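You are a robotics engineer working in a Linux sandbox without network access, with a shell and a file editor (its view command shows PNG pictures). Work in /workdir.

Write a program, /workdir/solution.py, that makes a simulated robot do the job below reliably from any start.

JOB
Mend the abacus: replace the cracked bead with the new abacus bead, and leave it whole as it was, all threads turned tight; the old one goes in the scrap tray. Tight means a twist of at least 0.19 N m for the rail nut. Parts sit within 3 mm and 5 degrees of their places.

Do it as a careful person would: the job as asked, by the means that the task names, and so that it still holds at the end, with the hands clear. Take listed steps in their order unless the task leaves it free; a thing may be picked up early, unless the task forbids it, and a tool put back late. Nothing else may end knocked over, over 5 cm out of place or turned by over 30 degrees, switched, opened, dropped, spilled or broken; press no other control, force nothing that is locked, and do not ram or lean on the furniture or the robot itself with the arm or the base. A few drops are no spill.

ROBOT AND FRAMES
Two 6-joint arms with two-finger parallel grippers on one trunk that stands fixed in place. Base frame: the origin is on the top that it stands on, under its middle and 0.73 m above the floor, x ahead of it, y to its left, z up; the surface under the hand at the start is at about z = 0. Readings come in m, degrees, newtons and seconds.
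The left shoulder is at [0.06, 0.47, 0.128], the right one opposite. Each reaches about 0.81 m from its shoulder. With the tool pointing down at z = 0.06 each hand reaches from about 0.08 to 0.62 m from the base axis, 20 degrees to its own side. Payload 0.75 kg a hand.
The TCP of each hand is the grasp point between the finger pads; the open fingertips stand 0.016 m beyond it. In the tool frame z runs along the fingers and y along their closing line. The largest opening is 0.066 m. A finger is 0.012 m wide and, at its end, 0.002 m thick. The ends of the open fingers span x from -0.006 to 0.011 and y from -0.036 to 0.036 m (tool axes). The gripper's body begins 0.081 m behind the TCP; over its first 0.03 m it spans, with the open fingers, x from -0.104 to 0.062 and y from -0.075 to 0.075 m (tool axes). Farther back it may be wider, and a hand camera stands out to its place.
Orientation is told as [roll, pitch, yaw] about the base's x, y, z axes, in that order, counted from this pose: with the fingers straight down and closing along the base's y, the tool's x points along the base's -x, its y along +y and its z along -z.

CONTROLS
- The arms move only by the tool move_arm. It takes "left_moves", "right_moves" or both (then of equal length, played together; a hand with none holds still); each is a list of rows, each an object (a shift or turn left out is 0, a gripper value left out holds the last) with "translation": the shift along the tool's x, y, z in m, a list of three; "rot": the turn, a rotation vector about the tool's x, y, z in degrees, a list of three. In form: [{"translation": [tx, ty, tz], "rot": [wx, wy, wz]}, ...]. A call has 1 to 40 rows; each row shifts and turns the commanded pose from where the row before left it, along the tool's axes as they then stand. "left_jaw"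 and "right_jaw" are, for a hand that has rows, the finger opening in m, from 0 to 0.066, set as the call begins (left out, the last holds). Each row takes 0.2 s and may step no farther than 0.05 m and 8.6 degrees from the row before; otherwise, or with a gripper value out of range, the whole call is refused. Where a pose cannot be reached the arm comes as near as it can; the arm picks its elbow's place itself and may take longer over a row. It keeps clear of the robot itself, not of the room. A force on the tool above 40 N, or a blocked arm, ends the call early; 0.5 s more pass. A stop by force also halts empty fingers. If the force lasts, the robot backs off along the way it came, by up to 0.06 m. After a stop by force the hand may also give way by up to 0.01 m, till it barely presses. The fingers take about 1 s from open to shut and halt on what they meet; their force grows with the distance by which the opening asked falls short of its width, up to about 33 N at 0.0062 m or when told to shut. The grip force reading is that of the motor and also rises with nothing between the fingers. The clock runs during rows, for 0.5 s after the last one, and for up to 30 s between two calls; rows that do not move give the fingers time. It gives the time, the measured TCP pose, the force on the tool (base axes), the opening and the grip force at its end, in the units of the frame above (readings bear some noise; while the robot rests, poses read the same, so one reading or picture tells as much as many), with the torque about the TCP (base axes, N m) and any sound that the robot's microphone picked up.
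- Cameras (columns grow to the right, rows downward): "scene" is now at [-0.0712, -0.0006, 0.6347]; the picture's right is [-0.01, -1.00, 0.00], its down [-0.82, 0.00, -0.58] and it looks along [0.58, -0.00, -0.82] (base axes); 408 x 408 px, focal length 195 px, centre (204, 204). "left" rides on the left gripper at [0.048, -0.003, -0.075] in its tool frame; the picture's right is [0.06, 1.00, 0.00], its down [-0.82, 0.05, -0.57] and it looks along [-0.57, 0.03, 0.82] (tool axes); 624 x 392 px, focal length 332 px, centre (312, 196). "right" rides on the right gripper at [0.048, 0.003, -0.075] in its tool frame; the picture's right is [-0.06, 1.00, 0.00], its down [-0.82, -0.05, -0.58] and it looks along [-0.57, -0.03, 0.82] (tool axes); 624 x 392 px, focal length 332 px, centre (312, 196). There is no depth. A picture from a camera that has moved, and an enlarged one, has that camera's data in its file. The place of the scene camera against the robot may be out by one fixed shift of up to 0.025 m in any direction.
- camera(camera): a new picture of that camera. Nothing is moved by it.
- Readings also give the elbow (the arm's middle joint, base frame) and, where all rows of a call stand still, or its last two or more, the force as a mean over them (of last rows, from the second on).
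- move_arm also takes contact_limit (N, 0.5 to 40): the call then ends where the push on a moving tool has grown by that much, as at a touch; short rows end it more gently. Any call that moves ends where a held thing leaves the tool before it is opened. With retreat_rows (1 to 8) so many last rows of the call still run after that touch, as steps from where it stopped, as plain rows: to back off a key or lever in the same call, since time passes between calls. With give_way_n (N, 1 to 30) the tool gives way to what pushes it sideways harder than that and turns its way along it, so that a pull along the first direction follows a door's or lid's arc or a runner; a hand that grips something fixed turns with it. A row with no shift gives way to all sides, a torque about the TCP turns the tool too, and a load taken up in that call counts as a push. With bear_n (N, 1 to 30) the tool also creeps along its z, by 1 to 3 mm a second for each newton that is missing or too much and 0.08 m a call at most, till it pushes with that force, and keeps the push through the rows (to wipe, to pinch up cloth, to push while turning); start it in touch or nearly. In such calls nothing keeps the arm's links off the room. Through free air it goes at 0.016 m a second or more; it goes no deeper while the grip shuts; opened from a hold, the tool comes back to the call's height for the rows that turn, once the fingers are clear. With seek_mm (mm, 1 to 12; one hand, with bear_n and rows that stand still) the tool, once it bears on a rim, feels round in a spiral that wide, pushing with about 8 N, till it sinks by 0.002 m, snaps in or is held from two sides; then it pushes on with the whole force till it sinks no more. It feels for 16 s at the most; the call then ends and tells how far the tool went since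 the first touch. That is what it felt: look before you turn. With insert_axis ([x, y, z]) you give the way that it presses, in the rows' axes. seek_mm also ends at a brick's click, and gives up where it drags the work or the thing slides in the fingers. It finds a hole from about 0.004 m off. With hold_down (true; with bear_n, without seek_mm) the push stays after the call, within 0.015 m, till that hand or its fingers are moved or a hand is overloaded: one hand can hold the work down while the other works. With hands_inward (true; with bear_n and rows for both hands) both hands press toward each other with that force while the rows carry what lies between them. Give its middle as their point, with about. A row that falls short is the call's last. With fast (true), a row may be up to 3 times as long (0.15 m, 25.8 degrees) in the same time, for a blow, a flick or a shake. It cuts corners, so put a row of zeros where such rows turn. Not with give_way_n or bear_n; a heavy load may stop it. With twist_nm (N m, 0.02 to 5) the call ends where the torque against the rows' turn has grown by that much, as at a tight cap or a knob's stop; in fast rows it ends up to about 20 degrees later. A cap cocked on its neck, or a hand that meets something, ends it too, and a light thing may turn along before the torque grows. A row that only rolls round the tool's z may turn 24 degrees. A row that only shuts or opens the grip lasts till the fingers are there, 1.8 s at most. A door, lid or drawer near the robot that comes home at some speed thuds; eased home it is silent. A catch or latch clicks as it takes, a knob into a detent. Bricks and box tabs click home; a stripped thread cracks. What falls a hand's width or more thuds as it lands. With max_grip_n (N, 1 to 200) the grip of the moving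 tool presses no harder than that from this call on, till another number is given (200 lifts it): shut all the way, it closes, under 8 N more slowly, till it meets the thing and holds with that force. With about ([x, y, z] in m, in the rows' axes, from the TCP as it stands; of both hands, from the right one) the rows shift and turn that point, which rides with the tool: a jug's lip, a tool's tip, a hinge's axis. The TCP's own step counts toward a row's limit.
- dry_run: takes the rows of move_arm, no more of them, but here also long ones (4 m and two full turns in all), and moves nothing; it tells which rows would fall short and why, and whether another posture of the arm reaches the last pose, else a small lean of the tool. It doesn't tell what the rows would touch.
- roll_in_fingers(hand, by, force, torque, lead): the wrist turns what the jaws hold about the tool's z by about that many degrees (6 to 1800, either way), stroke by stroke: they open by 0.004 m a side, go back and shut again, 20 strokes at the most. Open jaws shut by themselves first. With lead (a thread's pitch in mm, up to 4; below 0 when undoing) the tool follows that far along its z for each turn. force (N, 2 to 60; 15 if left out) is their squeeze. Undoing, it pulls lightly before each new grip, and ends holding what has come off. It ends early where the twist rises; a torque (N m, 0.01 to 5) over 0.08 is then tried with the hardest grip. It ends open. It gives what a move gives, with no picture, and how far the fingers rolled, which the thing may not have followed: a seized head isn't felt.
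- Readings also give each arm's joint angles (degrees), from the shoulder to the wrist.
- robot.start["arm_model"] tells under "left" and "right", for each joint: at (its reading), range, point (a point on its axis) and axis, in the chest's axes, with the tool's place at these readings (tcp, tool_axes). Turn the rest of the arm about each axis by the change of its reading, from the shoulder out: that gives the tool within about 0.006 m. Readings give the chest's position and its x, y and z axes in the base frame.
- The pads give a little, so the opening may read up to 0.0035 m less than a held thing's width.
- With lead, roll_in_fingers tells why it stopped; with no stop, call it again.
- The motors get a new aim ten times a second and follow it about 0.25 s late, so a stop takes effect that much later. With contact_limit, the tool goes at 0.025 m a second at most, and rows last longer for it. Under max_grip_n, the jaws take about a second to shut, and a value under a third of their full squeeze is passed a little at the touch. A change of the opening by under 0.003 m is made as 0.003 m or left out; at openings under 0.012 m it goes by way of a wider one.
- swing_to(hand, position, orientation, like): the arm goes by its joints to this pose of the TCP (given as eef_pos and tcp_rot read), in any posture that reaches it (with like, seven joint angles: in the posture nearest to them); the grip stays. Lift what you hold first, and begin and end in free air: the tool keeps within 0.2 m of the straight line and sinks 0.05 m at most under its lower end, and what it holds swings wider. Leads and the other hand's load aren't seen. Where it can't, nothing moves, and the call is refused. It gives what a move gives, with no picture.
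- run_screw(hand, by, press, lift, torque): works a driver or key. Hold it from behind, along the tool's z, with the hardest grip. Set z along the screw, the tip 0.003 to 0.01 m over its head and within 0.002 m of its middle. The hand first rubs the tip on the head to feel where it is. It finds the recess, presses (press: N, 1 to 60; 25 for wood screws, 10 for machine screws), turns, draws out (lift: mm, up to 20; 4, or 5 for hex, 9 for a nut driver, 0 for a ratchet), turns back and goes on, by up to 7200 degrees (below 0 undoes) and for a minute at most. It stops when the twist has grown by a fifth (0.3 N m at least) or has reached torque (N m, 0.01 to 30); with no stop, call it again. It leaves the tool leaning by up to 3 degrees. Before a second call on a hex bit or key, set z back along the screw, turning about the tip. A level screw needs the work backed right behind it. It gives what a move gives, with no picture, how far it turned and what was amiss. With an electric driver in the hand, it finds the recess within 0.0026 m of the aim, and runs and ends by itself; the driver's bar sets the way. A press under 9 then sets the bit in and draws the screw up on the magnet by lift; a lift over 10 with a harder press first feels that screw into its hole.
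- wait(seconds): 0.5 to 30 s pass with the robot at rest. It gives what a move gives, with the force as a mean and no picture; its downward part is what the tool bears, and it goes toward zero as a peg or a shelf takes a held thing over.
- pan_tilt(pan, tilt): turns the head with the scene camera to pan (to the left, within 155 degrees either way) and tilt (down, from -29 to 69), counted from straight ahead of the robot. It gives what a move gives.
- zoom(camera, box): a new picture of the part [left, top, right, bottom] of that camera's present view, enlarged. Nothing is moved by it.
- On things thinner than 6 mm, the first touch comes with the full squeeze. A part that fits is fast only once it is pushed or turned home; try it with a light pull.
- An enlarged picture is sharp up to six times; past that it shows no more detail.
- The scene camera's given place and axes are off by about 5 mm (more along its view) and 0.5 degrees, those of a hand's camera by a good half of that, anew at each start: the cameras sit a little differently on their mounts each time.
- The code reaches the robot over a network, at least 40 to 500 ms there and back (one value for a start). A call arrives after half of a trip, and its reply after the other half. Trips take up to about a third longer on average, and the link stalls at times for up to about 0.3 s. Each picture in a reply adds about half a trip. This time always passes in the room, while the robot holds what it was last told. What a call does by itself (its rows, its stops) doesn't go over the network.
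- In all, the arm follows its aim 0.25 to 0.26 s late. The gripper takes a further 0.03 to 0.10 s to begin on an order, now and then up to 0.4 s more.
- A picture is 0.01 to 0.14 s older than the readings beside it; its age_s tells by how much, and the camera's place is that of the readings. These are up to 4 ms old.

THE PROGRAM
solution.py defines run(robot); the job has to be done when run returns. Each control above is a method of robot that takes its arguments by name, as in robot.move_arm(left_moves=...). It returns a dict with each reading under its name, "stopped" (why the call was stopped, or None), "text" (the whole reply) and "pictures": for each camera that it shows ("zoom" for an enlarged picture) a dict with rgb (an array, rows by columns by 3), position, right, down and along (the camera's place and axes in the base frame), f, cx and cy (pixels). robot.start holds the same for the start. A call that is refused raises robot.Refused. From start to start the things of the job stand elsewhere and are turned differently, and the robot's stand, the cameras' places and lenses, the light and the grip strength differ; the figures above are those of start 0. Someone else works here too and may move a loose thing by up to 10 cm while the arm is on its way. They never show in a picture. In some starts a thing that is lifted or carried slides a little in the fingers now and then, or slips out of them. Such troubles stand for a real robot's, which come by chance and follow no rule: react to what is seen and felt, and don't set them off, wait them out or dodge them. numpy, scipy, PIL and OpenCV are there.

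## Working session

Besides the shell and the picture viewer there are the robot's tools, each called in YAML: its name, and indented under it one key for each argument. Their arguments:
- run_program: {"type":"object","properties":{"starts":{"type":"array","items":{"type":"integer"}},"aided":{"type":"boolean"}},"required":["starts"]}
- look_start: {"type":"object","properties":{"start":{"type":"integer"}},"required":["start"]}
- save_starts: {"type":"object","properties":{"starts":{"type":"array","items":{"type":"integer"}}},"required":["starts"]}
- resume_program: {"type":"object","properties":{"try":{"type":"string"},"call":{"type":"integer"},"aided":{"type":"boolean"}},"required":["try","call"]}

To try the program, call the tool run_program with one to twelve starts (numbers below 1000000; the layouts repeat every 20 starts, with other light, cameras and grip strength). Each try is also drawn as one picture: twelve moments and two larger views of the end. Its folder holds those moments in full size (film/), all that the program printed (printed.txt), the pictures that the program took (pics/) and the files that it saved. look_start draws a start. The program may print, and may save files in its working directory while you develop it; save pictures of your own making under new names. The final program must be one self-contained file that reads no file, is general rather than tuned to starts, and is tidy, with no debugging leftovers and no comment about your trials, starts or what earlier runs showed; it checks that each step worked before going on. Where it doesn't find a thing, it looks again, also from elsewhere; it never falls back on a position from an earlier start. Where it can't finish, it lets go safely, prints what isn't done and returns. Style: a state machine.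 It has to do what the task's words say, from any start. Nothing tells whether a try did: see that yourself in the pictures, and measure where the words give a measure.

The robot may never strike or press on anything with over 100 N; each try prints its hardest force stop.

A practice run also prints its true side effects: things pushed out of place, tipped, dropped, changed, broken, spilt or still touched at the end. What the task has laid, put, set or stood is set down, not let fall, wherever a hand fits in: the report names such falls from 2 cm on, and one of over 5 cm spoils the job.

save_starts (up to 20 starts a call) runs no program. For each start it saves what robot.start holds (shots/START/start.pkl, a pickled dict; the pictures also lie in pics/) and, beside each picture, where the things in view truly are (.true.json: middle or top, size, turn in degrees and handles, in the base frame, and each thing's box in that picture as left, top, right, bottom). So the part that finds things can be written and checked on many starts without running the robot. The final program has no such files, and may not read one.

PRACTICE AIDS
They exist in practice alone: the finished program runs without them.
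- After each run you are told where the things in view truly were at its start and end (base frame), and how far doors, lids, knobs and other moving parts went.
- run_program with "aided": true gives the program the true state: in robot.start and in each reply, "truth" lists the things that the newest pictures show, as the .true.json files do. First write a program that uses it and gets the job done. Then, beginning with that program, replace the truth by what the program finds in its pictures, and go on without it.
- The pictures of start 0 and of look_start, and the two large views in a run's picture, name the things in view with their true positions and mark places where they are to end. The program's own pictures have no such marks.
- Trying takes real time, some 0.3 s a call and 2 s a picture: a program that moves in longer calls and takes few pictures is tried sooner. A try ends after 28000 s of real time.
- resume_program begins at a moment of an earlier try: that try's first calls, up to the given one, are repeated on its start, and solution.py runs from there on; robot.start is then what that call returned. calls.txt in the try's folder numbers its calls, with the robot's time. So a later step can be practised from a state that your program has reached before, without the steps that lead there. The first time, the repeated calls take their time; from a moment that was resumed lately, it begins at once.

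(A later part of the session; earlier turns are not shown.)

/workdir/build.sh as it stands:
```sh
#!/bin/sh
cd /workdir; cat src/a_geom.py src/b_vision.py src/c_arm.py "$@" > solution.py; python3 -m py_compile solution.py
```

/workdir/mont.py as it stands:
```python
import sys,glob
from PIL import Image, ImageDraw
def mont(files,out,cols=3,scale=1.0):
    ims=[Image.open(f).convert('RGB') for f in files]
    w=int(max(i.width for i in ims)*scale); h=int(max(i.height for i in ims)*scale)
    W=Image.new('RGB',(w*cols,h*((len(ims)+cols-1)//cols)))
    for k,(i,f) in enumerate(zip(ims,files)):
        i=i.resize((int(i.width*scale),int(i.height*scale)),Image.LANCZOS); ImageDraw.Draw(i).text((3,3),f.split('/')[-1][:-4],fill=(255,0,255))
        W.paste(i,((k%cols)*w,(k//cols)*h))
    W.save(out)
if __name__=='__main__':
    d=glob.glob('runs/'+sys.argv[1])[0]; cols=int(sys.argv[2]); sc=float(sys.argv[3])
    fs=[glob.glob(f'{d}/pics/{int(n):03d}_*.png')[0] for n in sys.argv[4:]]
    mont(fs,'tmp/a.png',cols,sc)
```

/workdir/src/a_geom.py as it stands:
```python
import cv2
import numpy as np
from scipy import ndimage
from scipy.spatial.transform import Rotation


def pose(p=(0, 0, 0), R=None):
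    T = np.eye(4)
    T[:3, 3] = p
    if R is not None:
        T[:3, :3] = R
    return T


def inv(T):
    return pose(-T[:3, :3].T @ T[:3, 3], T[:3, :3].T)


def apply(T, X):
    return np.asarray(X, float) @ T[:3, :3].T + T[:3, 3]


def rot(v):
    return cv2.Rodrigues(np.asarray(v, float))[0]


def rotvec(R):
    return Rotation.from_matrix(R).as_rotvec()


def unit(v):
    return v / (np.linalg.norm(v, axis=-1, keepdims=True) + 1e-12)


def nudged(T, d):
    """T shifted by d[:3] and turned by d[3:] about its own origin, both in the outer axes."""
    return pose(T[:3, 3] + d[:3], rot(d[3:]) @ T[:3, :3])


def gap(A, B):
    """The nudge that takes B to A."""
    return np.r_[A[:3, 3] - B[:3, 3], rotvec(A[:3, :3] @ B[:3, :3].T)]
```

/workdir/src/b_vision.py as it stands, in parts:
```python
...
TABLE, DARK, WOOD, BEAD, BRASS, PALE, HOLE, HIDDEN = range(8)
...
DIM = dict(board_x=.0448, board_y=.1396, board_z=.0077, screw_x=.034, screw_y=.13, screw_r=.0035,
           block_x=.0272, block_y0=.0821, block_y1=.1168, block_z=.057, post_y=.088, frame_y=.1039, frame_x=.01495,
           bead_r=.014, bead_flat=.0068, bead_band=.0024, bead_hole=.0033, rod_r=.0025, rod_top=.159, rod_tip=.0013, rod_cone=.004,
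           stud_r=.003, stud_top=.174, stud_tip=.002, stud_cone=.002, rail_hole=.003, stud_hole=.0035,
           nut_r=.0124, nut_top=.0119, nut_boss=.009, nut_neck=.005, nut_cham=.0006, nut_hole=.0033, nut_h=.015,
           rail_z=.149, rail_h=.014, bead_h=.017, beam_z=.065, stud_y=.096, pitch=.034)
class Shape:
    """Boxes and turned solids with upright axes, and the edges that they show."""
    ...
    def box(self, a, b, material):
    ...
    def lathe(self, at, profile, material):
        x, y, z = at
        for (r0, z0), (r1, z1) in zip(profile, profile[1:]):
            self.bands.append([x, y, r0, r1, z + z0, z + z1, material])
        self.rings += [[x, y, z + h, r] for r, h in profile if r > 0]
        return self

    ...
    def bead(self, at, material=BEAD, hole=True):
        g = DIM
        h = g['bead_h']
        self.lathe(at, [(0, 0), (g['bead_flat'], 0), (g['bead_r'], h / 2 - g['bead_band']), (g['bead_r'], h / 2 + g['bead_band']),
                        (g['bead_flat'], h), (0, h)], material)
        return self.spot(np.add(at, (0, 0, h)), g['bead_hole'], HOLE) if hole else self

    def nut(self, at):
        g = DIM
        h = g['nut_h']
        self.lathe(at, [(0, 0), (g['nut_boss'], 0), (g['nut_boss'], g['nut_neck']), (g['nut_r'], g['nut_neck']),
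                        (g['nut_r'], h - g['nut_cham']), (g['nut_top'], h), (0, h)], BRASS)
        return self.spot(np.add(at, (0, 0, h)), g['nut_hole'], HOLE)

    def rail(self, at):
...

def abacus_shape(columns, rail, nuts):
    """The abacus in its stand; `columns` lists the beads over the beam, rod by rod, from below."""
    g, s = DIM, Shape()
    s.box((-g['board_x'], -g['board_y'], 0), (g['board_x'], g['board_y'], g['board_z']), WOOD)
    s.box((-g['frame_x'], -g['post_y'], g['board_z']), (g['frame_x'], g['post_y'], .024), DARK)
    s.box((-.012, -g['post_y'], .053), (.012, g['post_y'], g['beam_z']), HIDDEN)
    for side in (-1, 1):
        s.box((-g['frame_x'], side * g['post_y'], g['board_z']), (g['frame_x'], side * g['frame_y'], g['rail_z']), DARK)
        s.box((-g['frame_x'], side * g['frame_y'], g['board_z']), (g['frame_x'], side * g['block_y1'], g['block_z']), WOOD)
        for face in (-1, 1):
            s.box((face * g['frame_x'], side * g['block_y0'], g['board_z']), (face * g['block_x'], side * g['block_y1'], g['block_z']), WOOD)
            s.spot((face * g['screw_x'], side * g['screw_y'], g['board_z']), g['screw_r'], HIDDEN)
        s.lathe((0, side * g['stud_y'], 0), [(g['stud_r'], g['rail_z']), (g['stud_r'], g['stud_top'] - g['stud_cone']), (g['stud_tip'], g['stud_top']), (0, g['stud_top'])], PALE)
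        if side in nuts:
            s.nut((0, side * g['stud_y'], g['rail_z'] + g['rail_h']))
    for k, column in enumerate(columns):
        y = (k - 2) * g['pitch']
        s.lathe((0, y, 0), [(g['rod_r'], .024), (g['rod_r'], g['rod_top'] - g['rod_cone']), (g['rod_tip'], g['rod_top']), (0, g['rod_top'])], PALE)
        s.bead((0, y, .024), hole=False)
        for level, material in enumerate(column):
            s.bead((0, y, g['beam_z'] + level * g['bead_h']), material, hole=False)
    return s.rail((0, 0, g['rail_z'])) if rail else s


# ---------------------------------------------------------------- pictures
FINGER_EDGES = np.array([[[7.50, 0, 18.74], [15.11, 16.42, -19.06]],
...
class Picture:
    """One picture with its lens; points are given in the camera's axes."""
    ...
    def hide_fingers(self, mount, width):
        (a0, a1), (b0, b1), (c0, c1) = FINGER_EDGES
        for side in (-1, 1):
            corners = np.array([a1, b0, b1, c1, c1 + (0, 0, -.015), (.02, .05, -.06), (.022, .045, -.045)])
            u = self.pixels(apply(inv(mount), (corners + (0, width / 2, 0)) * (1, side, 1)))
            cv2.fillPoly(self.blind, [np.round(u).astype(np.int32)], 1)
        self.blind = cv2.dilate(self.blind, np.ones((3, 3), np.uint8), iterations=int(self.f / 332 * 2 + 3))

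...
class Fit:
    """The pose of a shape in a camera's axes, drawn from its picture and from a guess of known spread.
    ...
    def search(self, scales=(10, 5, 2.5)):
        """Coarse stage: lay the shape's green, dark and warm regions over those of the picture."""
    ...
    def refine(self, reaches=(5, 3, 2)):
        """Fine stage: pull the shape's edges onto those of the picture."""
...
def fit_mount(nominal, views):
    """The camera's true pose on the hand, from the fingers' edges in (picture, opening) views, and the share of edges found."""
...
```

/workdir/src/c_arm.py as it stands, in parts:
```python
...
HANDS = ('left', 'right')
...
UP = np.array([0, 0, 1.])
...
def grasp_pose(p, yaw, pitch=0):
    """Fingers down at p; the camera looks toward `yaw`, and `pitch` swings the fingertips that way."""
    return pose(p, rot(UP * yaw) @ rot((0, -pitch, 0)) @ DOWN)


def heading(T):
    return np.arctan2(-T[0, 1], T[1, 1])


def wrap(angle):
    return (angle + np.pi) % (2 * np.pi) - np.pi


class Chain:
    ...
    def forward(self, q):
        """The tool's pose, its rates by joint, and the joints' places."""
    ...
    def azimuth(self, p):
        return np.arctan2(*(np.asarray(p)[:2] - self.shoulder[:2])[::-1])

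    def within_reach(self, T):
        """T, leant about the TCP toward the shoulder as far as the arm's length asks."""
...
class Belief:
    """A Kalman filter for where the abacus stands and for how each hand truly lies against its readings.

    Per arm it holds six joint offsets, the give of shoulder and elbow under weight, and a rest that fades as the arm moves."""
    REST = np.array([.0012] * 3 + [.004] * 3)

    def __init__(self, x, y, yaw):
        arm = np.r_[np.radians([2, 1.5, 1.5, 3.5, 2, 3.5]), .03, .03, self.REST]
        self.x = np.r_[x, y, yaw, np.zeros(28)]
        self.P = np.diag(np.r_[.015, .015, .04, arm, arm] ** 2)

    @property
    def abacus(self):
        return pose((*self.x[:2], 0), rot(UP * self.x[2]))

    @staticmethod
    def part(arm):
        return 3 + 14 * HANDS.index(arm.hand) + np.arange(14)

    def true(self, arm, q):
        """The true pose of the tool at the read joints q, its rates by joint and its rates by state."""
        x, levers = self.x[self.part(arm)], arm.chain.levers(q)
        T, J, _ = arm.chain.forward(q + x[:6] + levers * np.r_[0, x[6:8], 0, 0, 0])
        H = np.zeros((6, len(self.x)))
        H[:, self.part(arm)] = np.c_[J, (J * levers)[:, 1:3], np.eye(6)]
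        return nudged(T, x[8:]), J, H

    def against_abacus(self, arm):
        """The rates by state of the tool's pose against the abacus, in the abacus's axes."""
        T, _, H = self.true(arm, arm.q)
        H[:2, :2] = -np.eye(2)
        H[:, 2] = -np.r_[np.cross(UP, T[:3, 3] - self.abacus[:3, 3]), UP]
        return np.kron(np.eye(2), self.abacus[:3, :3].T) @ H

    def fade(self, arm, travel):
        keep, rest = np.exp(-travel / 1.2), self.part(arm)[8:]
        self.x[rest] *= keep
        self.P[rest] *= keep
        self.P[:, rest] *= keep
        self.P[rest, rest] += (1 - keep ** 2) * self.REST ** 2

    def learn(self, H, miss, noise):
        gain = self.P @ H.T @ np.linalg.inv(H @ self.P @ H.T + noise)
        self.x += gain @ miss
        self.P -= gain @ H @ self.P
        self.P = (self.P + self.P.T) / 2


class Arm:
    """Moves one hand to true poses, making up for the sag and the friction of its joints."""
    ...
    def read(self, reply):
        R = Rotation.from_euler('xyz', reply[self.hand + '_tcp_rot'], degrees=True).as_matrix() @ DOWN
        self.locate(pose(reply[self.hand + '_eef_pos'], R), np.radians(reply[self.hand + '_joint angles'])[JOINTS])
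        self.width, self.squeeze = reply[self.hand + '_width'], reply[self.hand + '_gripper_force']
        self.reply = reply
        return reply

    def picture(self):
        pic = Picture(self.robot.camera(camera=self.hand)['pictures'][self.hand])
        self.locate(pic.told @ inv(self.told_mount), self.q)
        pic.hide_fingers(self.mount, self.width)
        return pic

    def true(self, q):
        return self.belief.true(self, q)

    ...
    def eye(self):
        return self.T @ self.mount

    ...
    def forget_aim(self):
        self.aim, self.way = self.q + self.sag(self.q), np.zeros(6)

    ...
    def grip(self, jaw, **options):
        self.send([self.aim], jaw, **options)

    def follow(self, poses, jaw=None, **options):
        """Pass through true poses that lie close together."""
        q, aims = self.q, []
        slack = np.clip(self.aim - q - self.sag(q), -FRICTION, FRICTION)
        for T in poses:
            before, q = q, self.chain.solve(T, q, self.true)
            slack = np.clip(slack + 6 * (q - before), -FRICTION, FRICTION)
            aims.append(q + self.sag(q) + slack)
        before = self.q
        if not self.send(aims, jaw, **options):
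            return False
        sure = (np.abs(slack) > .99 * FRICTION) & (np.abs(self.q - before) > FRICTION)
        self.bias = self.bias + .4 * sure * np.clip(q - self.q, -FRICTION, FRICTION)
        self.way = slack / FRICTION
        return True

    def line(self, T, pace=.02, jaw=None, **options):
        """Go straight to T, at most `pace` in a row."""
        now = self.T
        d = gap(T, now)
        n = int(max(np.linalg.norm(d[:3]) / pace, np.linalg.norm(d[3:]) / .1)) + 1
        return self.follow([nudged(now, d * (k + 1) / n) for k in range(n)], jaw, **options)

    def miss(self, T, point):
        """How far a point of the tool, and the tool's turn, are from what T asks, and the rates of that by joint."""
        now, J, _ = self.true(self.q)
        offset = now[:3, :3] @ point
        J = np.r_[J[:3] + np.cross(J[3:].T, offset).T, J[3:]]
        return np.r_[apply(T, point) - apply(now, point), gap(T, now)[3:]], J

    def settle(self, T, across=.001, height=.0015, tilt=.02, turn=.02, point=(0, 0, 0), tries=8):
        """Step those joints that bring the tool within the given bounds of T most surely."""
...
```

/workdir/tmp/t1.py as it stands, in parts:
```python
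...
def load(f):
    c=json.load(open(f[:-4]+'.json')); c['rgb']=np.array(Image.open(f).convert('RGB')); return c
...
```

run_program:
  starts: [0]
  aided: true

```text
start 0: the program ran to its end; ended at 217 s after 28 calls; force stops 0; side effects: none; picture: runs/007_start0/film.png
truly, at the start (base frame, m): abacus bead middle [0.338, 0.168, 0.033], turned -90.0 degrees; abacus bead middle [0.338, 0.134, 0.033], turned -90.0 degrees; abacus bead middle [0.338, 0.1, 0.033], turned -90.0 degrees; abacus bead middle [0.338, 0.066, 0.033], turned -90.0 degrees; abacus bead middle [0.338, 0.032, 0.033], turned -90.0 degrees; abacus beam middle [0.338, 0.1, 0.059], turned -90.0 degrees; abacus bead middle [0.338, 0.168, 0.074], turned -90.0 degrees; abacus bead middle [0.338, 0.168, 0.091], turned -90.0 degrees; abacus bead middle [0.338, 0.168, 0.108], turned -90.0 degrees; abacus bead middle [0.338, 0.168, 0.125], turned -90.0 degrees; abacus bead middle [0.338, 0.134, 0.074], turned -90.0 degrees; abacus bead middle [0.338, 0.134, 0.091], turned -90.0 degrees; abacus bead middle [0.338, 0.134, 0.108], turned -90.0 degrees; abacus bead middle [0.338, 0.134, 0.125], turned -90.0 degrees; abacus bead middle [0.338, 0.1, 0.074], turned -90.0 degrees; abacus bead middle [0.196, -0.002, 0.009], turned 164.0 degrees
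truly, at the end (base frame, m): abacus bead middle [0.338, 0.169, 0.033], turned -90.0 degrees; abacus bead middle [0.338, 0.135, 0.033], turned -90.0 degrees; abacus beam middle [0.338, 0.101, 0.059], turned -90.0 degrees; abacus bead middle [0.338, 0.169, 0.074], turned -90.0 degrees; abacus bead middle [0.338, 0.169, 0.091], turned -90.0 degrees; abacus bead middle [0.338, 0.169, 0.108], turned -90.0 degrees; abacus bead middle [0.338, 0.169, 0.125], turned -90.0 degrees; abacus bead middle [0.338, 0.135, 0.125], turned -90.0 degrees; abacus bead middle [0.196, -0.002, 0.009], turned 164.0 degrees; abacus bead middle [0.338, 0.101, 0.125], turned -90.0 degrees; abacus bead middle [0.338, 0.067, 0.108], turned -90.0 degrees; abacus bead middle [0.338, 0.067, 0.125], turned -90.0 degrees; abacus bead middle [0.338, 0.033, 0.125], turned -90.0 degrees; abacus rail middle [0.338, 0.101, 0.156], turned -90.0 degrees; rail nut middle [0.338, 0.196, 0.176], turned -86.0 degrees; rail nut middle [0.338, 0.005, 0.17], turned -90.0 degrees
] [0.03 0.07 0.05]
[ 1.45  0.84 -0.51 -4.09  0.37 -1.88 -0.18 -0.19]
every row is in reach
left hand would fall short: row 1 (row 1: the arm is stretched; short by 0.354 m and 0.0 degrees; no clear posture reaches the last pose from here)
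go True 0.9s [-0.88  0.19 -2.53] [0.14 0.45 0.22] [ 0.09 -0.17  0.06]
sight 0.85 241 [ 0.02  0.02 -0.33] [0.05 0.09 0.12]
go True 0.0s [-0.03 -0.47  0.05] [-0.03 -0.47  0.05] [-0.26 -0.13  0.07]
sight 0.86 243 [ 0.06 -0.21  0.02] [0.01 0.05 0.08]
time_s: 16.4
left_eef_pos: [0.3341, 0.1949, 0.1838]
left_tcp_rot: [-3.9, -1.1, -53.4]
left_force: [0.3, 0.6, 0.6]
left_mean force: [1.17, -0.47, 0.81]
left_moment: [0.02, 0.01, -0.04]
left_width: 0.0238
left_gripper_force: 33.3
left_joint angles: [43.0, 5.7, 0.0, 91.5, 4.1, 82.5, -10.9]
sight 0.88 195 [ 0.24 -0.19 -0.27] [0.06 0.08 0.07]
miss [-0.03 -0.28  0.2  -2.39 -0.35  1.85]
time_s: 82.5
left_eef_pos: [0.3339, 0.1931, 0.1863]
left_tcp_rot: [-3.7, -1.7, -55.3]
left_force: [0.5, -0.5, -0.4]
left_mean force: [0.81, -0.74, 0.43]
left_moment: [0.05, 0.03, 0.02]
left_width: 0.038
left_gripper_force: 0.0
left_joint angles: [43.3, 5.6, 0.0, 91.1, 4.0, 82.5, -12.6]
fingers rolled: -720.0
strokes: 6
{'stopped': None, 'time_s': 82.5, 'head pan, tilt': [-0.4, 54.7], 'fingers rolled': -720.0, 'strokes': 6, 'pictures': {}}
sight 0.77 147 [-0.4  -0.    0.17] [ 0.07 -0.03  0.16]
miss [ 0.16  1.48 -2.35  2.63  5.95 35.61]
[]
time_s: 150.7
left_eef_pos: [0.3327, 0.1949, 0.1851]
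left_tcp_rot: [-3.7, -2.0, -57.1]
left_force: [-0.1, -0.2, 0.5]
left_mean force: [0.8, -0.93, 0.55]
left_moment: [0.02, 0.0, 0.03]
left_width: 0.036
left_gripper_force: 0.0
left_joint angles: [43.1, 5.1, 0.0, 92.1, 4.1, 81.9, -14.6]
fingers rolled: -720.0
strokes: 6
{'stopped': None, 'time_s': 150.7, 'head pan, tilt': [-0.4, 54.7], 'fingers rolled': -720.0, 'strokes': 6, 'pictures': {}}
sight 0.73 139 [0.1  0.31 0.03] [-0.13  0.03  0.08]
miss [ 1.26 -0.2  -1.03  5.38  7.62 68.89]
[]
time_s: 216.4
left_eef_pos: [0.335, 0.1941, 0.1853]
left_tcp_rot: [-3.3, -2.3, -58.4]
left_force: [0.1, -0.9, 0.2]
left_mean force: [0.63, -0.48, 0.63]
left_moment: [-0.01, -0.01, 0.03]
left_width: 0.036
left_gripper_force: 0.1
left_joint angles: [43.2, 5.3, 0.0, 91.7, 3.8, 81.7, -15.8]
fingers rolled: -720.0
strokes: 6
{'stopped': None, 'time_s': 216.4, 'head pan, tilt': [-0.4, 54.7], 'fingers rolled': -720.0, 'strokes': 6, 'pictures': {}}
sight 0.72 136 [ 0.83  0.47 -0.11] [-0.05  0.09 -0.03]
miss [-0.89  0.65 -1.52  4.32 15.74 91.47]
[]
```

```bash
cd /workdir; cat runs/007_start0/calls.txt | cut -c1-150; head -12 runs/007_start0/printed.txt; ls runs/007_start0/pics | grep png
```

```text
1 2.1 s move_arm
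2 3.4 s move_arm
3 4.2 s move_arm
4 4.4 s camera
5 7.4 s move_arm
6 8.2 s move_arm
7 8.4 s camera
8 9.9 s move_arm
9 10.8 s move_arm
10 10.9 s camera
11 11.3 s dry_run
12 11.4 s dry_run
13 12.9 s move_arm
14 13.8 s move_arm
15 13.9 s camera
16 15.0 s move_arm
17 15.2 s camera
18 16.4 s move_arm
19 16.6 s camera
20 82.5 s roll_in_fingers
21 82.7 s camera
22 83.0 s camera
23 150.7 s roll_in_fingers
24 150.8 s camera
25 151.1 s camera
26 216.4 s roll_in_fingers
27 216.6 s camera
28 216.9 s camera
go True 0.8s [ 1.  -0.6 -6.9] [ 0.1  0.6 -0.7] [-0.13  0.25 -0.09]
sight 0.89 342 [-4.78 -0.12  2.05] [-2.72  3.09  2.86]
go True 0.8s [-0.57 -0.9  -3.79] [ 0.74 -1.02 -1.7 ] [-0.29  0.24  0.51]
sight 0.91 435 [0.79 0.77 1.16] [-0.07  0.02  0.1 ]
go True 0.9s [-0.49  0.5  -3.24] [-0.76  0.89 -0.41] [ 0.45  0.08 -0.09]
sight 0.87 313 [-0.32  0.21 -0.  ] [0.03 0.07 0.05]
[ 1.45  0.84 -0.51 -4.09  0.37 -1.88 -0.18 -0.19]
every row is in reach
left hand would fall short: row 1 (row 1: the arm is stretched; short by 0.354 m and 0.0 degrees; no clear posture reaches the last pose from here)
go True 0.9s [-0.88  0.19 -2.53] [0.14 0.45 0.22] [ 0.09 -0.17  0.06]
sight 0.85 241 [ 0.02  0.02 -0.33] [0.05 0.09 0.12]
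go True 0.0s [-0.03 -0.47  0.05] [-0.03 -0.47  0.05] [-0.26 -0.13  0.07]
000_left.png
000_right.png
000_scene.png
004_left.png
008_left.png
011_left.png
017_left.png
019_left.png
021_left.png
024_left.png
025_left.png
028_left.png
029_left.png
032_left.png
033_left.png
```

View /workdir/runs/007_start0/film.png

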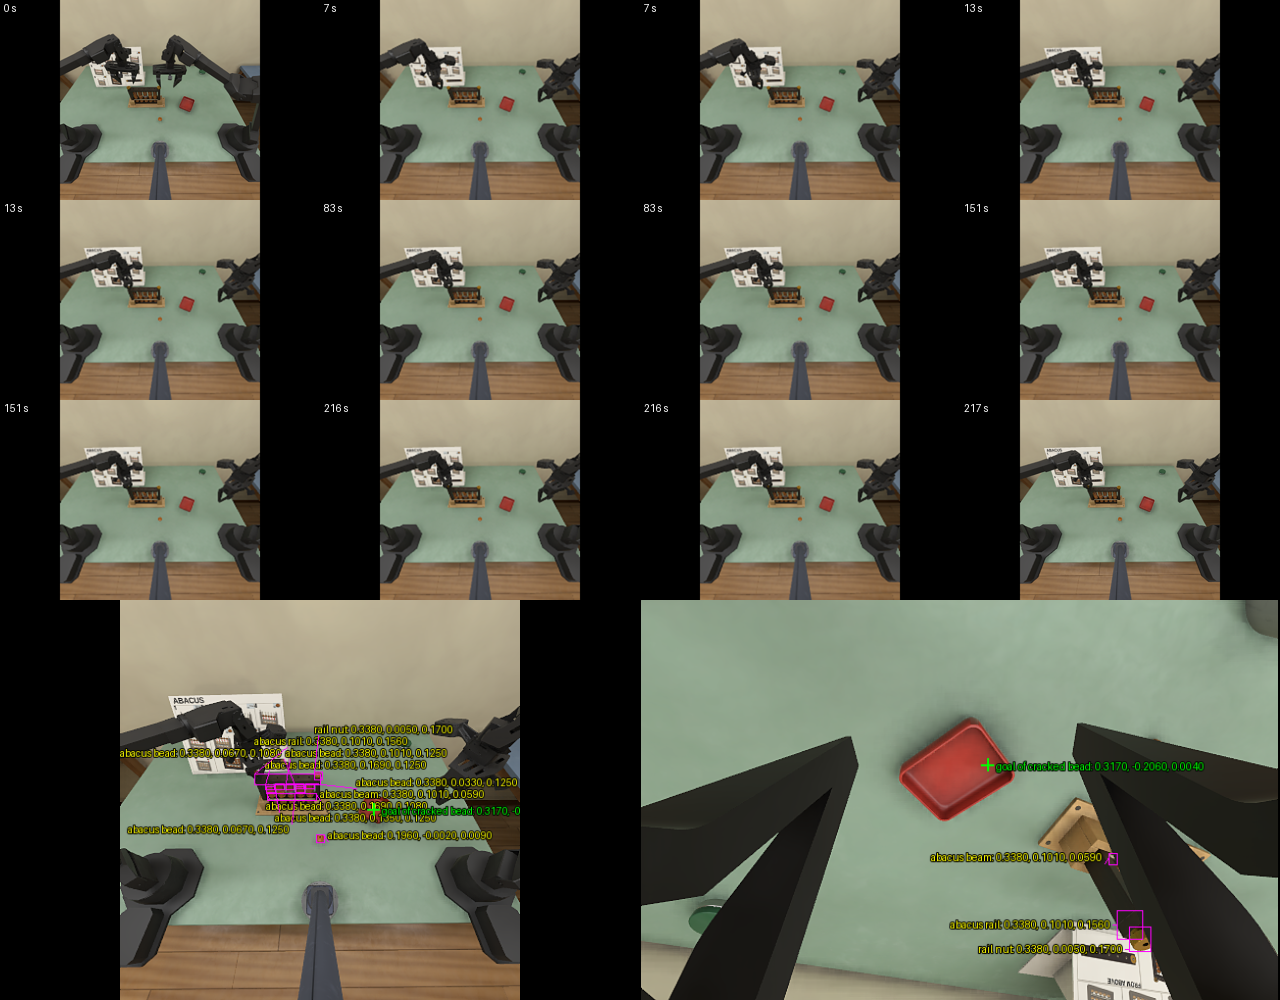

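```bash
cd /workdir; python3 mont.py 007_start0 2 1.3 19 21 24 32
```

```text
(no output)
```

View /workdir/tmp/a.png

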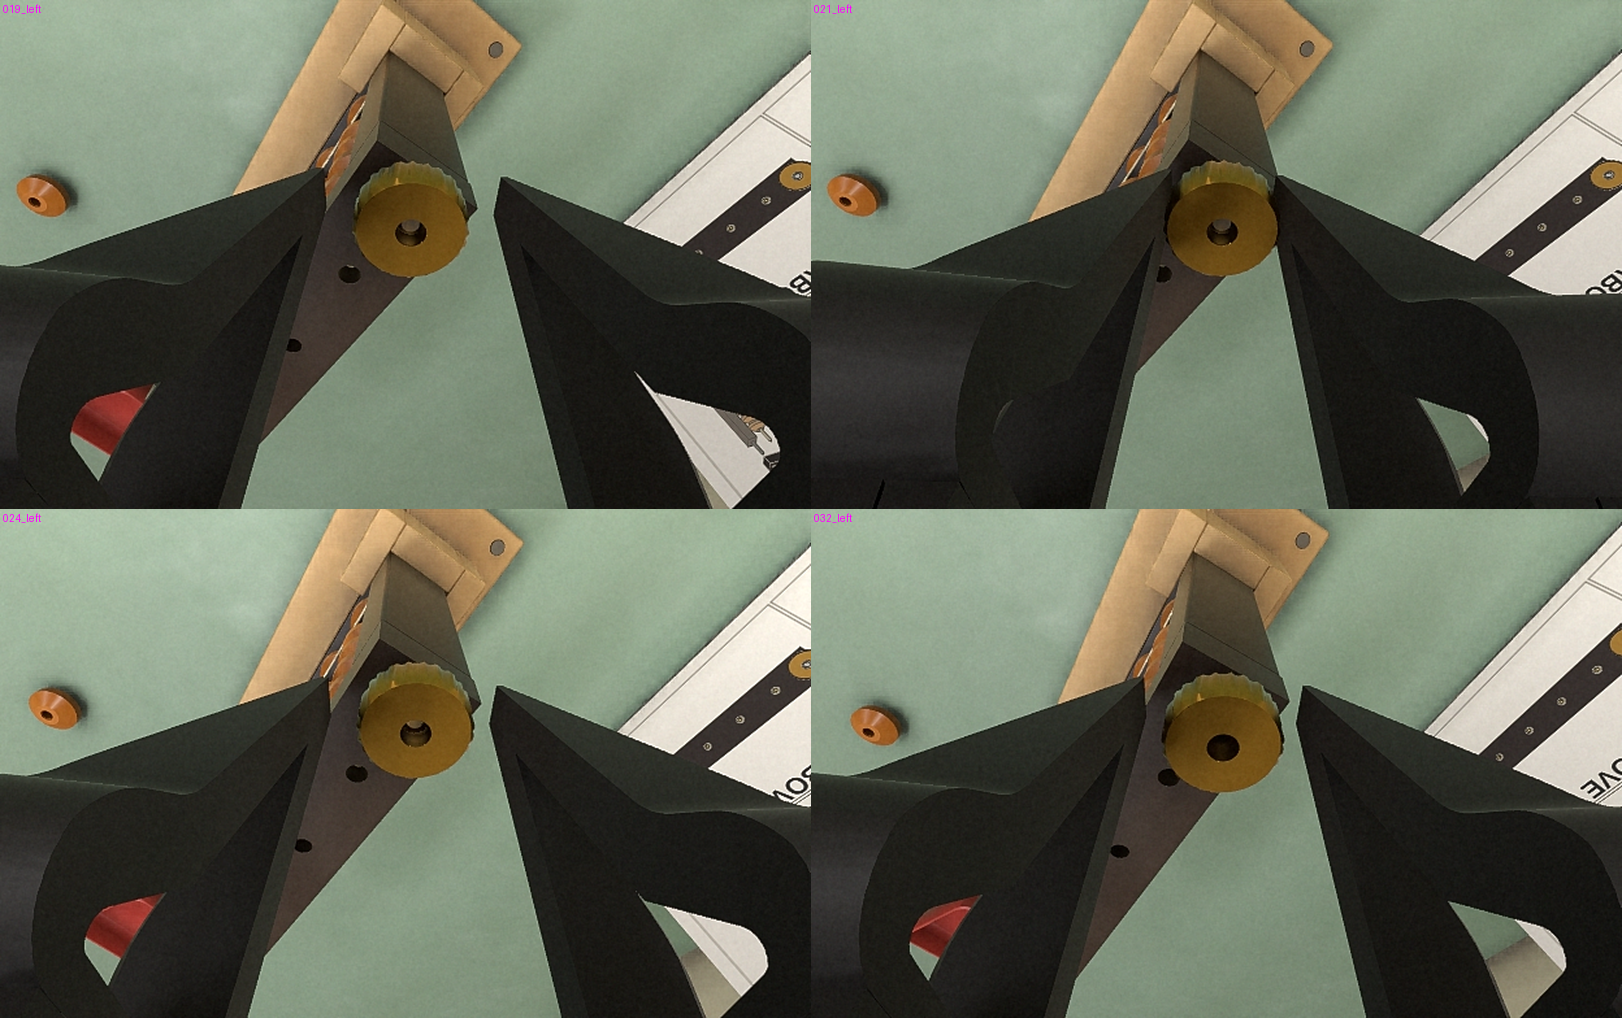

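```bash
cd /workdir
python3 - <<'E'
import re
s=open('src/b_vision.py').read()
old=s[s.index('def abacus_shape'):s.index('# ---------------------------------------------------------------- pictures')]
new='''def add_stand(s):
    g = DIM
    s.box((-g['board_x'], -g['board_y'], 0), (g['board_x'], g['board_y'], g['board_z']), WOOD)
    for side in (-1, 1):
        s.box((-g['frame_x'], side * g['frame_y'], g['board_z']), (g['frame_x'], side * g['block_y1'], g['block_z']), WOOD)
        for face in (-1, 1):
            s.box((face * g['frame_x'], side * g['block_y0'], g['board_z']), (face * g['block_x'], side * g['block_y1'], g['block_z']), WOOD)
            s.spot((face * g['screw_x'], side * g['screw_y'], g['board_z']), g['screw_r'], HIDDEN)
    return s


def add_frame(s, columns, rail, nuts):
    """`columns` lists the beads over the beam, rod by rod and from below; `nuts` tells by side how far each nut is raised."""
    g = DIM
    s.box((-g['frame_x'], -g['post_y'], g['board_z']), (g['frame_x'], g['post_y'], .024), DARK)
    s.box((-.012, -g['post_y'], .053), (.012, g['post_y'], g['beam_z']), HIDDEN)
    for side in (-1, 1):
        s.box((-g['frame_x'], side * g['post_y'], g['board_z']), (g['frame_x'], side * g['frame_y'], g['rail_z']), DARK)
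        s.lathe((0, side * g['stud_y'], 0), [(g['stud_r'], g['rail_z']), (g['stud_r'], g['stud_top'] - g['stud_cone']), (g['stud_tip'], g['stud_top']), (0, g['stud_top'])], PALE)
        if side in nuts:
            s.nut((0, side * g['stud_y'], g['rail_z'] + g['rail_h'] + nuts[side]))
    for k, column in enumerate(columns):
        y = (k - 2) * g['pitch']
        s.lathe((0, y, 0), [(g['rod_r'], .024), (g['rod_r'], g['rod_top'] - g['rod_cone']), (g['rod_tip'], g['rod_top']), (0, g['rod_top'])], PALE)
        s.bead((0, y, .024), hole=False)
        for level, material in enumerate(column):
            s.bead((0, y, g['beam_z'] + level * g['bead_h']), material, hole=False)
    return s.rail((0, 0, g['rail_z'])) if rail else s


'''
s=s.replace(old,new)
s=s.replace("corners = np.array([a1, b0, b1, c1, c1 + (0, 0, -.015), (.02, .05, -.06), (.022, .045, -.045)])","corners = np.array([a1, b0, b1, c1, c1 + (0, 0, -.015), (0, .09, -.06), (.03, .09, -.045), (.024, .02, -.036)])")
open('src/b_vision.py','w').write(s)
s=open('src/c_arm.py').read()
s=s.replace('''    Per arm it holds six joint offsets, the give of shoulder and elbow under weight, and a rest that fades as the arm moves."""
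    REST = np.array([.0012] * 3 + [.004] * 3)
''','''    It holds the stand's place and the frame's play in it, and per arm six joint offsets, the give of shoulder and elbow
    under weight, and a rest that fades as the arm moves."""
    REST = np.array([.0012] * 3 + [.004] * 3)
    PLAY = np.array([.0006, .0008, .004])
''')
s=s.replace('''        self.x = np.r_[x, y, yaw, np.zeros(28)]
        self.P = np.diag(np.r_[.015, .015, .04, arm, arm] ** 2)

    @property
    def abacus(self):
        return pose((*self.x[:2], 0), rot(UP * self.x[2]))
''','''        self.x = np.r_[x, y, yaw, np.zeros(31)]
        self.P = np.diag(np.r_[.015, .015, .04, self.PLAY / 3, arm, arm] ** 2)

    @property
    def stand(self):
        return pose((*self.x[:2], 0), rot(UP * self.x[2]))

    @property
    def frame(self):
        return nudged(self.stand, np.r_[self.x[3:5], 0, 0, 0, self.x[5]])

    def jolt(self):
        """The frame has been touched, so it may have shifted in its stand."""
        self.x[3:6] *= .7
        self.P[3:6] *= .7
        self.P[:, 3:6] *= .7
        self.P[3:6, 3:6] += np.diag(.5 * self.PLAY ** 2)
''')
s=s.replace("return 3 + 14 * HANDS","return 6 + 14 * HANDS")
old=s[s.index('    def against_abacus'):s.index('    def fade')]
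s=s.replace(old,'''    def against(self, arm, loose):
        """The rates by state of the tool's pose against the stand, or against the loose frame, in the stand's axes."""
        T, _, H = self.true(arm, arm.q)
        H[:2, :2] = -np.eye(2)
        H[:, 2] = -np.r_[np.cross(UP, T[:3, 3] - self.stand[:3, 3]), UP]
        H[:, 3:6] = H[:, :3] * loose
        return np.kron(np.eye(2), self.stand[:3, :3].T) @ H

''')
s=s.replace('''    def follow(self''','''    def roll(self, angle, jaw, pause=4, **options):
        """Set the jaws, then turn the wrist alone; a positive angle is clockwise as seen from above."""
        n = int(abs(angle) / np.radians(23.9)) + 1
        rows = [{}] * pause + [{'rot': [0, 0, float(np.degrees(angle) / n)]}] * n
        T, J, _ = self.chain.forward(self.aim)
        self.aim = self.aim + np.eye(6)[5] * angle * np.sign(J[3:, 5] @ T[:3, 2])
        if self.read(self.robot.move_arm(**{self.hand + '_moves': rows, self.hand + '_jaw': float(jaw)}, **options))['stopped']:
            self.forget_aim()
        return not self.reply['stopped']

    def follow(self''')
open('src/c_arm.py','w').write(s)
E
cat > src/x0.py <<'E'

import pickle
np.set_printoptions(precision=2,suppress=True,linewidth=200)
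class Lab:
    def __init__(s,robot):
        s.robot=robot; B=[t['centre'] for t in robot.start['truth'] if t['name']=='abacus beam'][0]
        s.belief=Belief(B[0],B[1],0); s.belief.P[:3,:3]=np.diag([.0004,.0004,.001])**2
        s.arms={h:Arm(robot,h,s.belief) for h in HANDS}; s.cols=[[BEAD]*4 for k in range(5)]; s.cols[2][1]=HIDDEN; s.rail=True; s.nuts={-1:0,1:0}; s.log=[]
        for h,a in s.arms.items():
            a.mount,sh=fit_mount(a.told_mount,[(Picture(robot.start['pictures'][h]),a.width)])
            s.belief.learn(a.true(a.q)[2][:3],np.zeros(3),np.eye(3)*.006**2)
    def bodies(s,a):
        return [(add_stand(Shape()),inv(a.eye)@s.belief.stand),(add_frame(Shape(),s.cols,s.rail,s.nuts),inv(a.eye)@s.belief.frame)]
    def sight(s,a,pic=None,others=(),tag=''):
        pic=pic or a.picture(); b=s.belief; o='sight '+tag
        def spread(H): return 1.5*np.sqrt(np.diag(H@b.P@H.T))+np.array([.0015]*3+[.006]*3)
        H=b.against(a,False); sp=spread(H)
        if sp[:3].max()>.004 or sp[3:].max()>.02:
            F=Fit(pic,add_frame(add_stand(Shape()),s.cols,s.rail,s.nuts),inv(a.eye)@b.stand,sp,others,pivot=apply(inv(b.stand),a.T[:3,3])).search().refine()
            o+=' all %.2f %d'%(F.share,F.count)
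            if F.share>.55 and F.count>60: b.learn(H,-F.offset,40*np.linalg.inv(F.information)+np.diag([.001]*3+[.003]*3)**2)
        for loose in (0,1):
            B=s.bodies(a); H=b.against(a,loose); sh,G=B.pop(loose)
            F=Fit(pic,sh,G,spread(H),B+list(others),pivot=apply(inv(G),inv(a.mount)[:3,3])).refine()
            o+=' | %.2f %d '%(F.share,F.count)+str(F.offset[:3]*1000)
            if F.share>.55 and F.count>25: b.learn(H,-F.offset,4*np.linalg.inv(F.information)+np.diag([.0002]*3+[.001]*3)**2)
        print(o,'play',b.x[3:6]*1000)
        s.log.append((tag,a.hand,a.mount,a.width,inv(a.eye)@b.frame,pic.told,a.T))
        return pic
    def go(s,a,T,jaw=None,pace=.025,**kw):
        a.line(T,pace,jaw); t=a.reply['time_s']; m0=a.miss(T,(0,0,0))[0]; st=a.reply['stopped']; ok=a.settle(T,**kw); m=a.miss(T,(0,0,0))[0]
        print('go',st,ok,'%.1fs'%(a.reply['time_s']-t),m0[:3]*1000,m[:3]*1000,np.degrees(m[3:]))
    def travel(s,a,T,jaw=None,z=.235):
        now=a.T; p0,p1=now[:3,3],T[:3,3]; y0=a.chain.azimuth(p0)+wrap(heading(now)-a.chain.azimuth(p0)); y1=a.chain.azimuth(p1)+wrap(heading(T)-a.chain.azimuth(p1))
        way=np.array([[*p0,y0],[*p0[:2],max(z,p0[2]),y0],[*p1[:2],max(z,p1[2]),y1],[*p1,y1]]); P=[]
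        for u,v in zip(way,way[1:]):
            n=int(max(np.linalg.norm((v-u)[:3])/.03,abs((v-u)[3])/.13))+1
            P+=[u+(v-u)*(k+1)/n for k in range(n)]+[v]
        a.follow([a.chain.within_reach(grasp_pose(p[:3],p[3])) for p in P],jaw)
        if a.reply['stopped']: print('travel stopped',a.reply['stopped'])
def short(r): return '\n'.join(l for l in r['text'].split('\n') if not l.startswith(('right_','right j','chest','head','left_elbow','left j','truth')))[:900]
E
cat > src/x2.py <<'E'
def run(robot):
    L=Lab(robot); a=L.arms['left']; b=L.arms['right']; A=L.belief.stand; X,Y=A[:2,3]
    try: main(robot,L,a,b,A,X,Y)
    finally: pickle.dump(L.log,open('log.pkl','wb'))
def main(robot,L,a,b,A,X,Y):
    park={'left':grasp_pose((.25,.42,.32),-.3),'right':grasp_pose((.25,-.42,.32),.3)}
    L.travel(b,park['right'])
    for p,yaw in (((-.06,.02,.24),-.3),((-.03,.12,.24),-1.2)):
        L.travel(a,a.chain.within_reach(A@grasp_pose(p,yaw))); L.sight(a)
    for side in (1,-1):
        c=a
        if side<0 and Y<.06:
            L.travel(a,park['left']); c=b
            for p,yaw in (((-.06,-.02,.24),.3),((-.03,-.12,.24),1.2)):
                L.travel(c,c.chain.within_reach(A@grasp_pose(p,yaw))); L.sight(c)
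        az=c.chain.azimuth(apply(A,(0,side*.096,0)))
        R=c.chain.within_reach(grasp_pose(apply(A,(0,side*.096,.193)),az))[:3,:3]; print('side',side,c.hand,'lean',np.degrees(np.arccos(-R[2,2])))
        def at(h,roll=0): return pose(apply(L.belief.frame,(0,side*.096,.170+h))-R[:,2]*.011,R@rot(UP*roll))
        L.travel(c,c.chain.within_reach(at(.03)),.04); L.sight(c); L.go(c,at(0),pace=.01); L.sight(c); L.go(c,at(0))
        for ang in (150,-150): print(robot.dry_run(**{c.hand+'_moves':[{'rot':[0,0,ang/10]}]*10})['text'][:200])
        half=np.radians(150); c.roll(half,.036,0); h=0; L.nuts.pop(side)
        for k in range(18):
            y0=c.q[5]; ok=c.roll(-2*half,0); h+=.00083; r=c.reply
            print(k,'t',r['time_s'],r['stopped'],'turned %.0f'%np.degrees(c.q[5]-y0),'w',c.width,'M',r[c.hand+'_moment'],c.miss(at(h,-half),(0,0,0))[0][:3]*1000,[l for l in r['text'].split('\n') if 'sound' in l])
            if k>=7:
                T0=c.T; c.line(nudged(T0,np.array([0,0,.005,0,0,0]))); up=c.T[2,3]-T0[2,3]; print('  pull',up*1000,c.reply[c.hand+'_force'],c.reply['stopped'])
                L.belief.jolt(); pic=c.picture()
                F=Fit(pic,Shape().nut((0,0,0)),inv(c.eye)@L.belief.frame@pose((0,side*.096,.163+h+up)),[.002]*3+[.03]*3,L.bodies(c)).search((5,2.5)).refine(); print('  nut %.2f %d'%(F.share,F.count),apply(inv(L.belief.frame)@c.eye,F.T[:3,3])*1000)
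                if up>.003:
                    c.line(nudged(T0,np.array([0,0,.01,0,0,0]))); up=c.T[2,3]-T0[2,3]; print('  pull2',up*1000,c.reply[c.hand+'_force']); c.picture()
                    if up>.007: break
                c.line(T0)
            c.roll(2*half,.036,3)
            if k%2: L.go(c,at(h,half),across=.0015,height=.002)
        c.line(c.chain.within_reach(nudged(c.T,np.array([0,0,.02,0,0,0])))); c.picture()
        spot=np.array([X-.12 if X>.25 else X+.13,Y+side*.1+(.08 if c is a else 0),.0175])
        az=c.chain.azimuth(spot); yaw=-np.pi/2 if c is a else np.pi/2
        L.travel(c,grasp_pose(spot+(0,0,.03),yaw)); c.picture(); L.go(c,grasp_pose(spot,yaw),across=.003,pace=.008,tries=2); c.picture(); c.grip(.045); c.picture()
        L.travel(c,c.chain.within_reach(A@grasp_pose((0,side*.096+(.0 if c is a else 0),.215),yaw)),.066); L.belief.jolt(); L.sight(c,tag='stud'); robot.zoom(camera=c.hand,box=[234,110,390,208])
        if c is b: L.travel(b,park['right'])
    def at(z,y=0): return a.chain.within_reach(L.belief.frame@grasp_pose((0,y,z),-np.pi/2))
    L.travel(a,at(.21),.05); L.sight(a); L.go(a,at(.166,.002),pace=.01); L.sight(a,tag='rail'); a.grip(0); print(short(a.reply)); L.sight(a,tag='railgrip')
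    T=a.T
    for dz in (.006,.014,.03,.05):
        a.line(nudged(T,np.array([0,0,dz,0,0,0])),.004); print('lift',dz,(a.T-T)[:3,3]*1000,a.reply['left_force'],a.reply['stopped'],a.width); a.picture()
    L.rail=False
    spot=np.array([X-.17 if X>.3 else X+.19,Y+.1,.018]); yaw=-np.pi/2
    L.travel(a,grasp_pose(spot+(0,0,.03),yaw)); a.picture(); L.go(a,grasp_pose(spot,yaw),across=.003,pace=.008,tries=2); a.picture(); a.grip(.05); a.picture()
    L.belief.jolt()
    for p,yaw in (((0,0,.2),-np.pi/2),((-.03,.03,.2),-.6),((-.03,.09,.2),-.3)):
        L.travel(a,a.chain.within_reach(A@grasp_pose(p,yaw)),.066); L.sight(a,tag='open'); robot.zoom(camera='left',box=[208,160,416,291])
E
./build.sh src/x0.py src/x2.py; python3 - <<'E'
import json,glob,numpy as np
for s in range(20):
    T={}
    for f in glob.glob(f'/workdir/shots/{s}/pics/*.true.json'):
        for t in json.load(open(f))['things']:
            n=t['name']
            if n=='abacus bead' and t['centre'][2]>.02: continue
            T[n]=t
    print(s,[(n[-7:],t['centre'][:2],t['yaw']) for n,t in T.items() if n in('abacus beam','abacus bead') or 'abacus' not in n and 'nut' not in n and 'crack' not in n])
E
```

```text
0 [('us beam', [0.338, 0.1], -90.0), ('us bead', [0.196, -0.002], 164.0)]
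1 [('us beam', [0.338, 0.1], -90.0), ('us bead', [0.197, 0.057], 133.0)]
2 [('us beam', [0.338, 0.1], -90.0), ('us bead', [0.141, 0.07], -133.0)]Traceback (most recent call last):
  File "<stdin>", line 9, in <module>
KeyError: 'centre'
```

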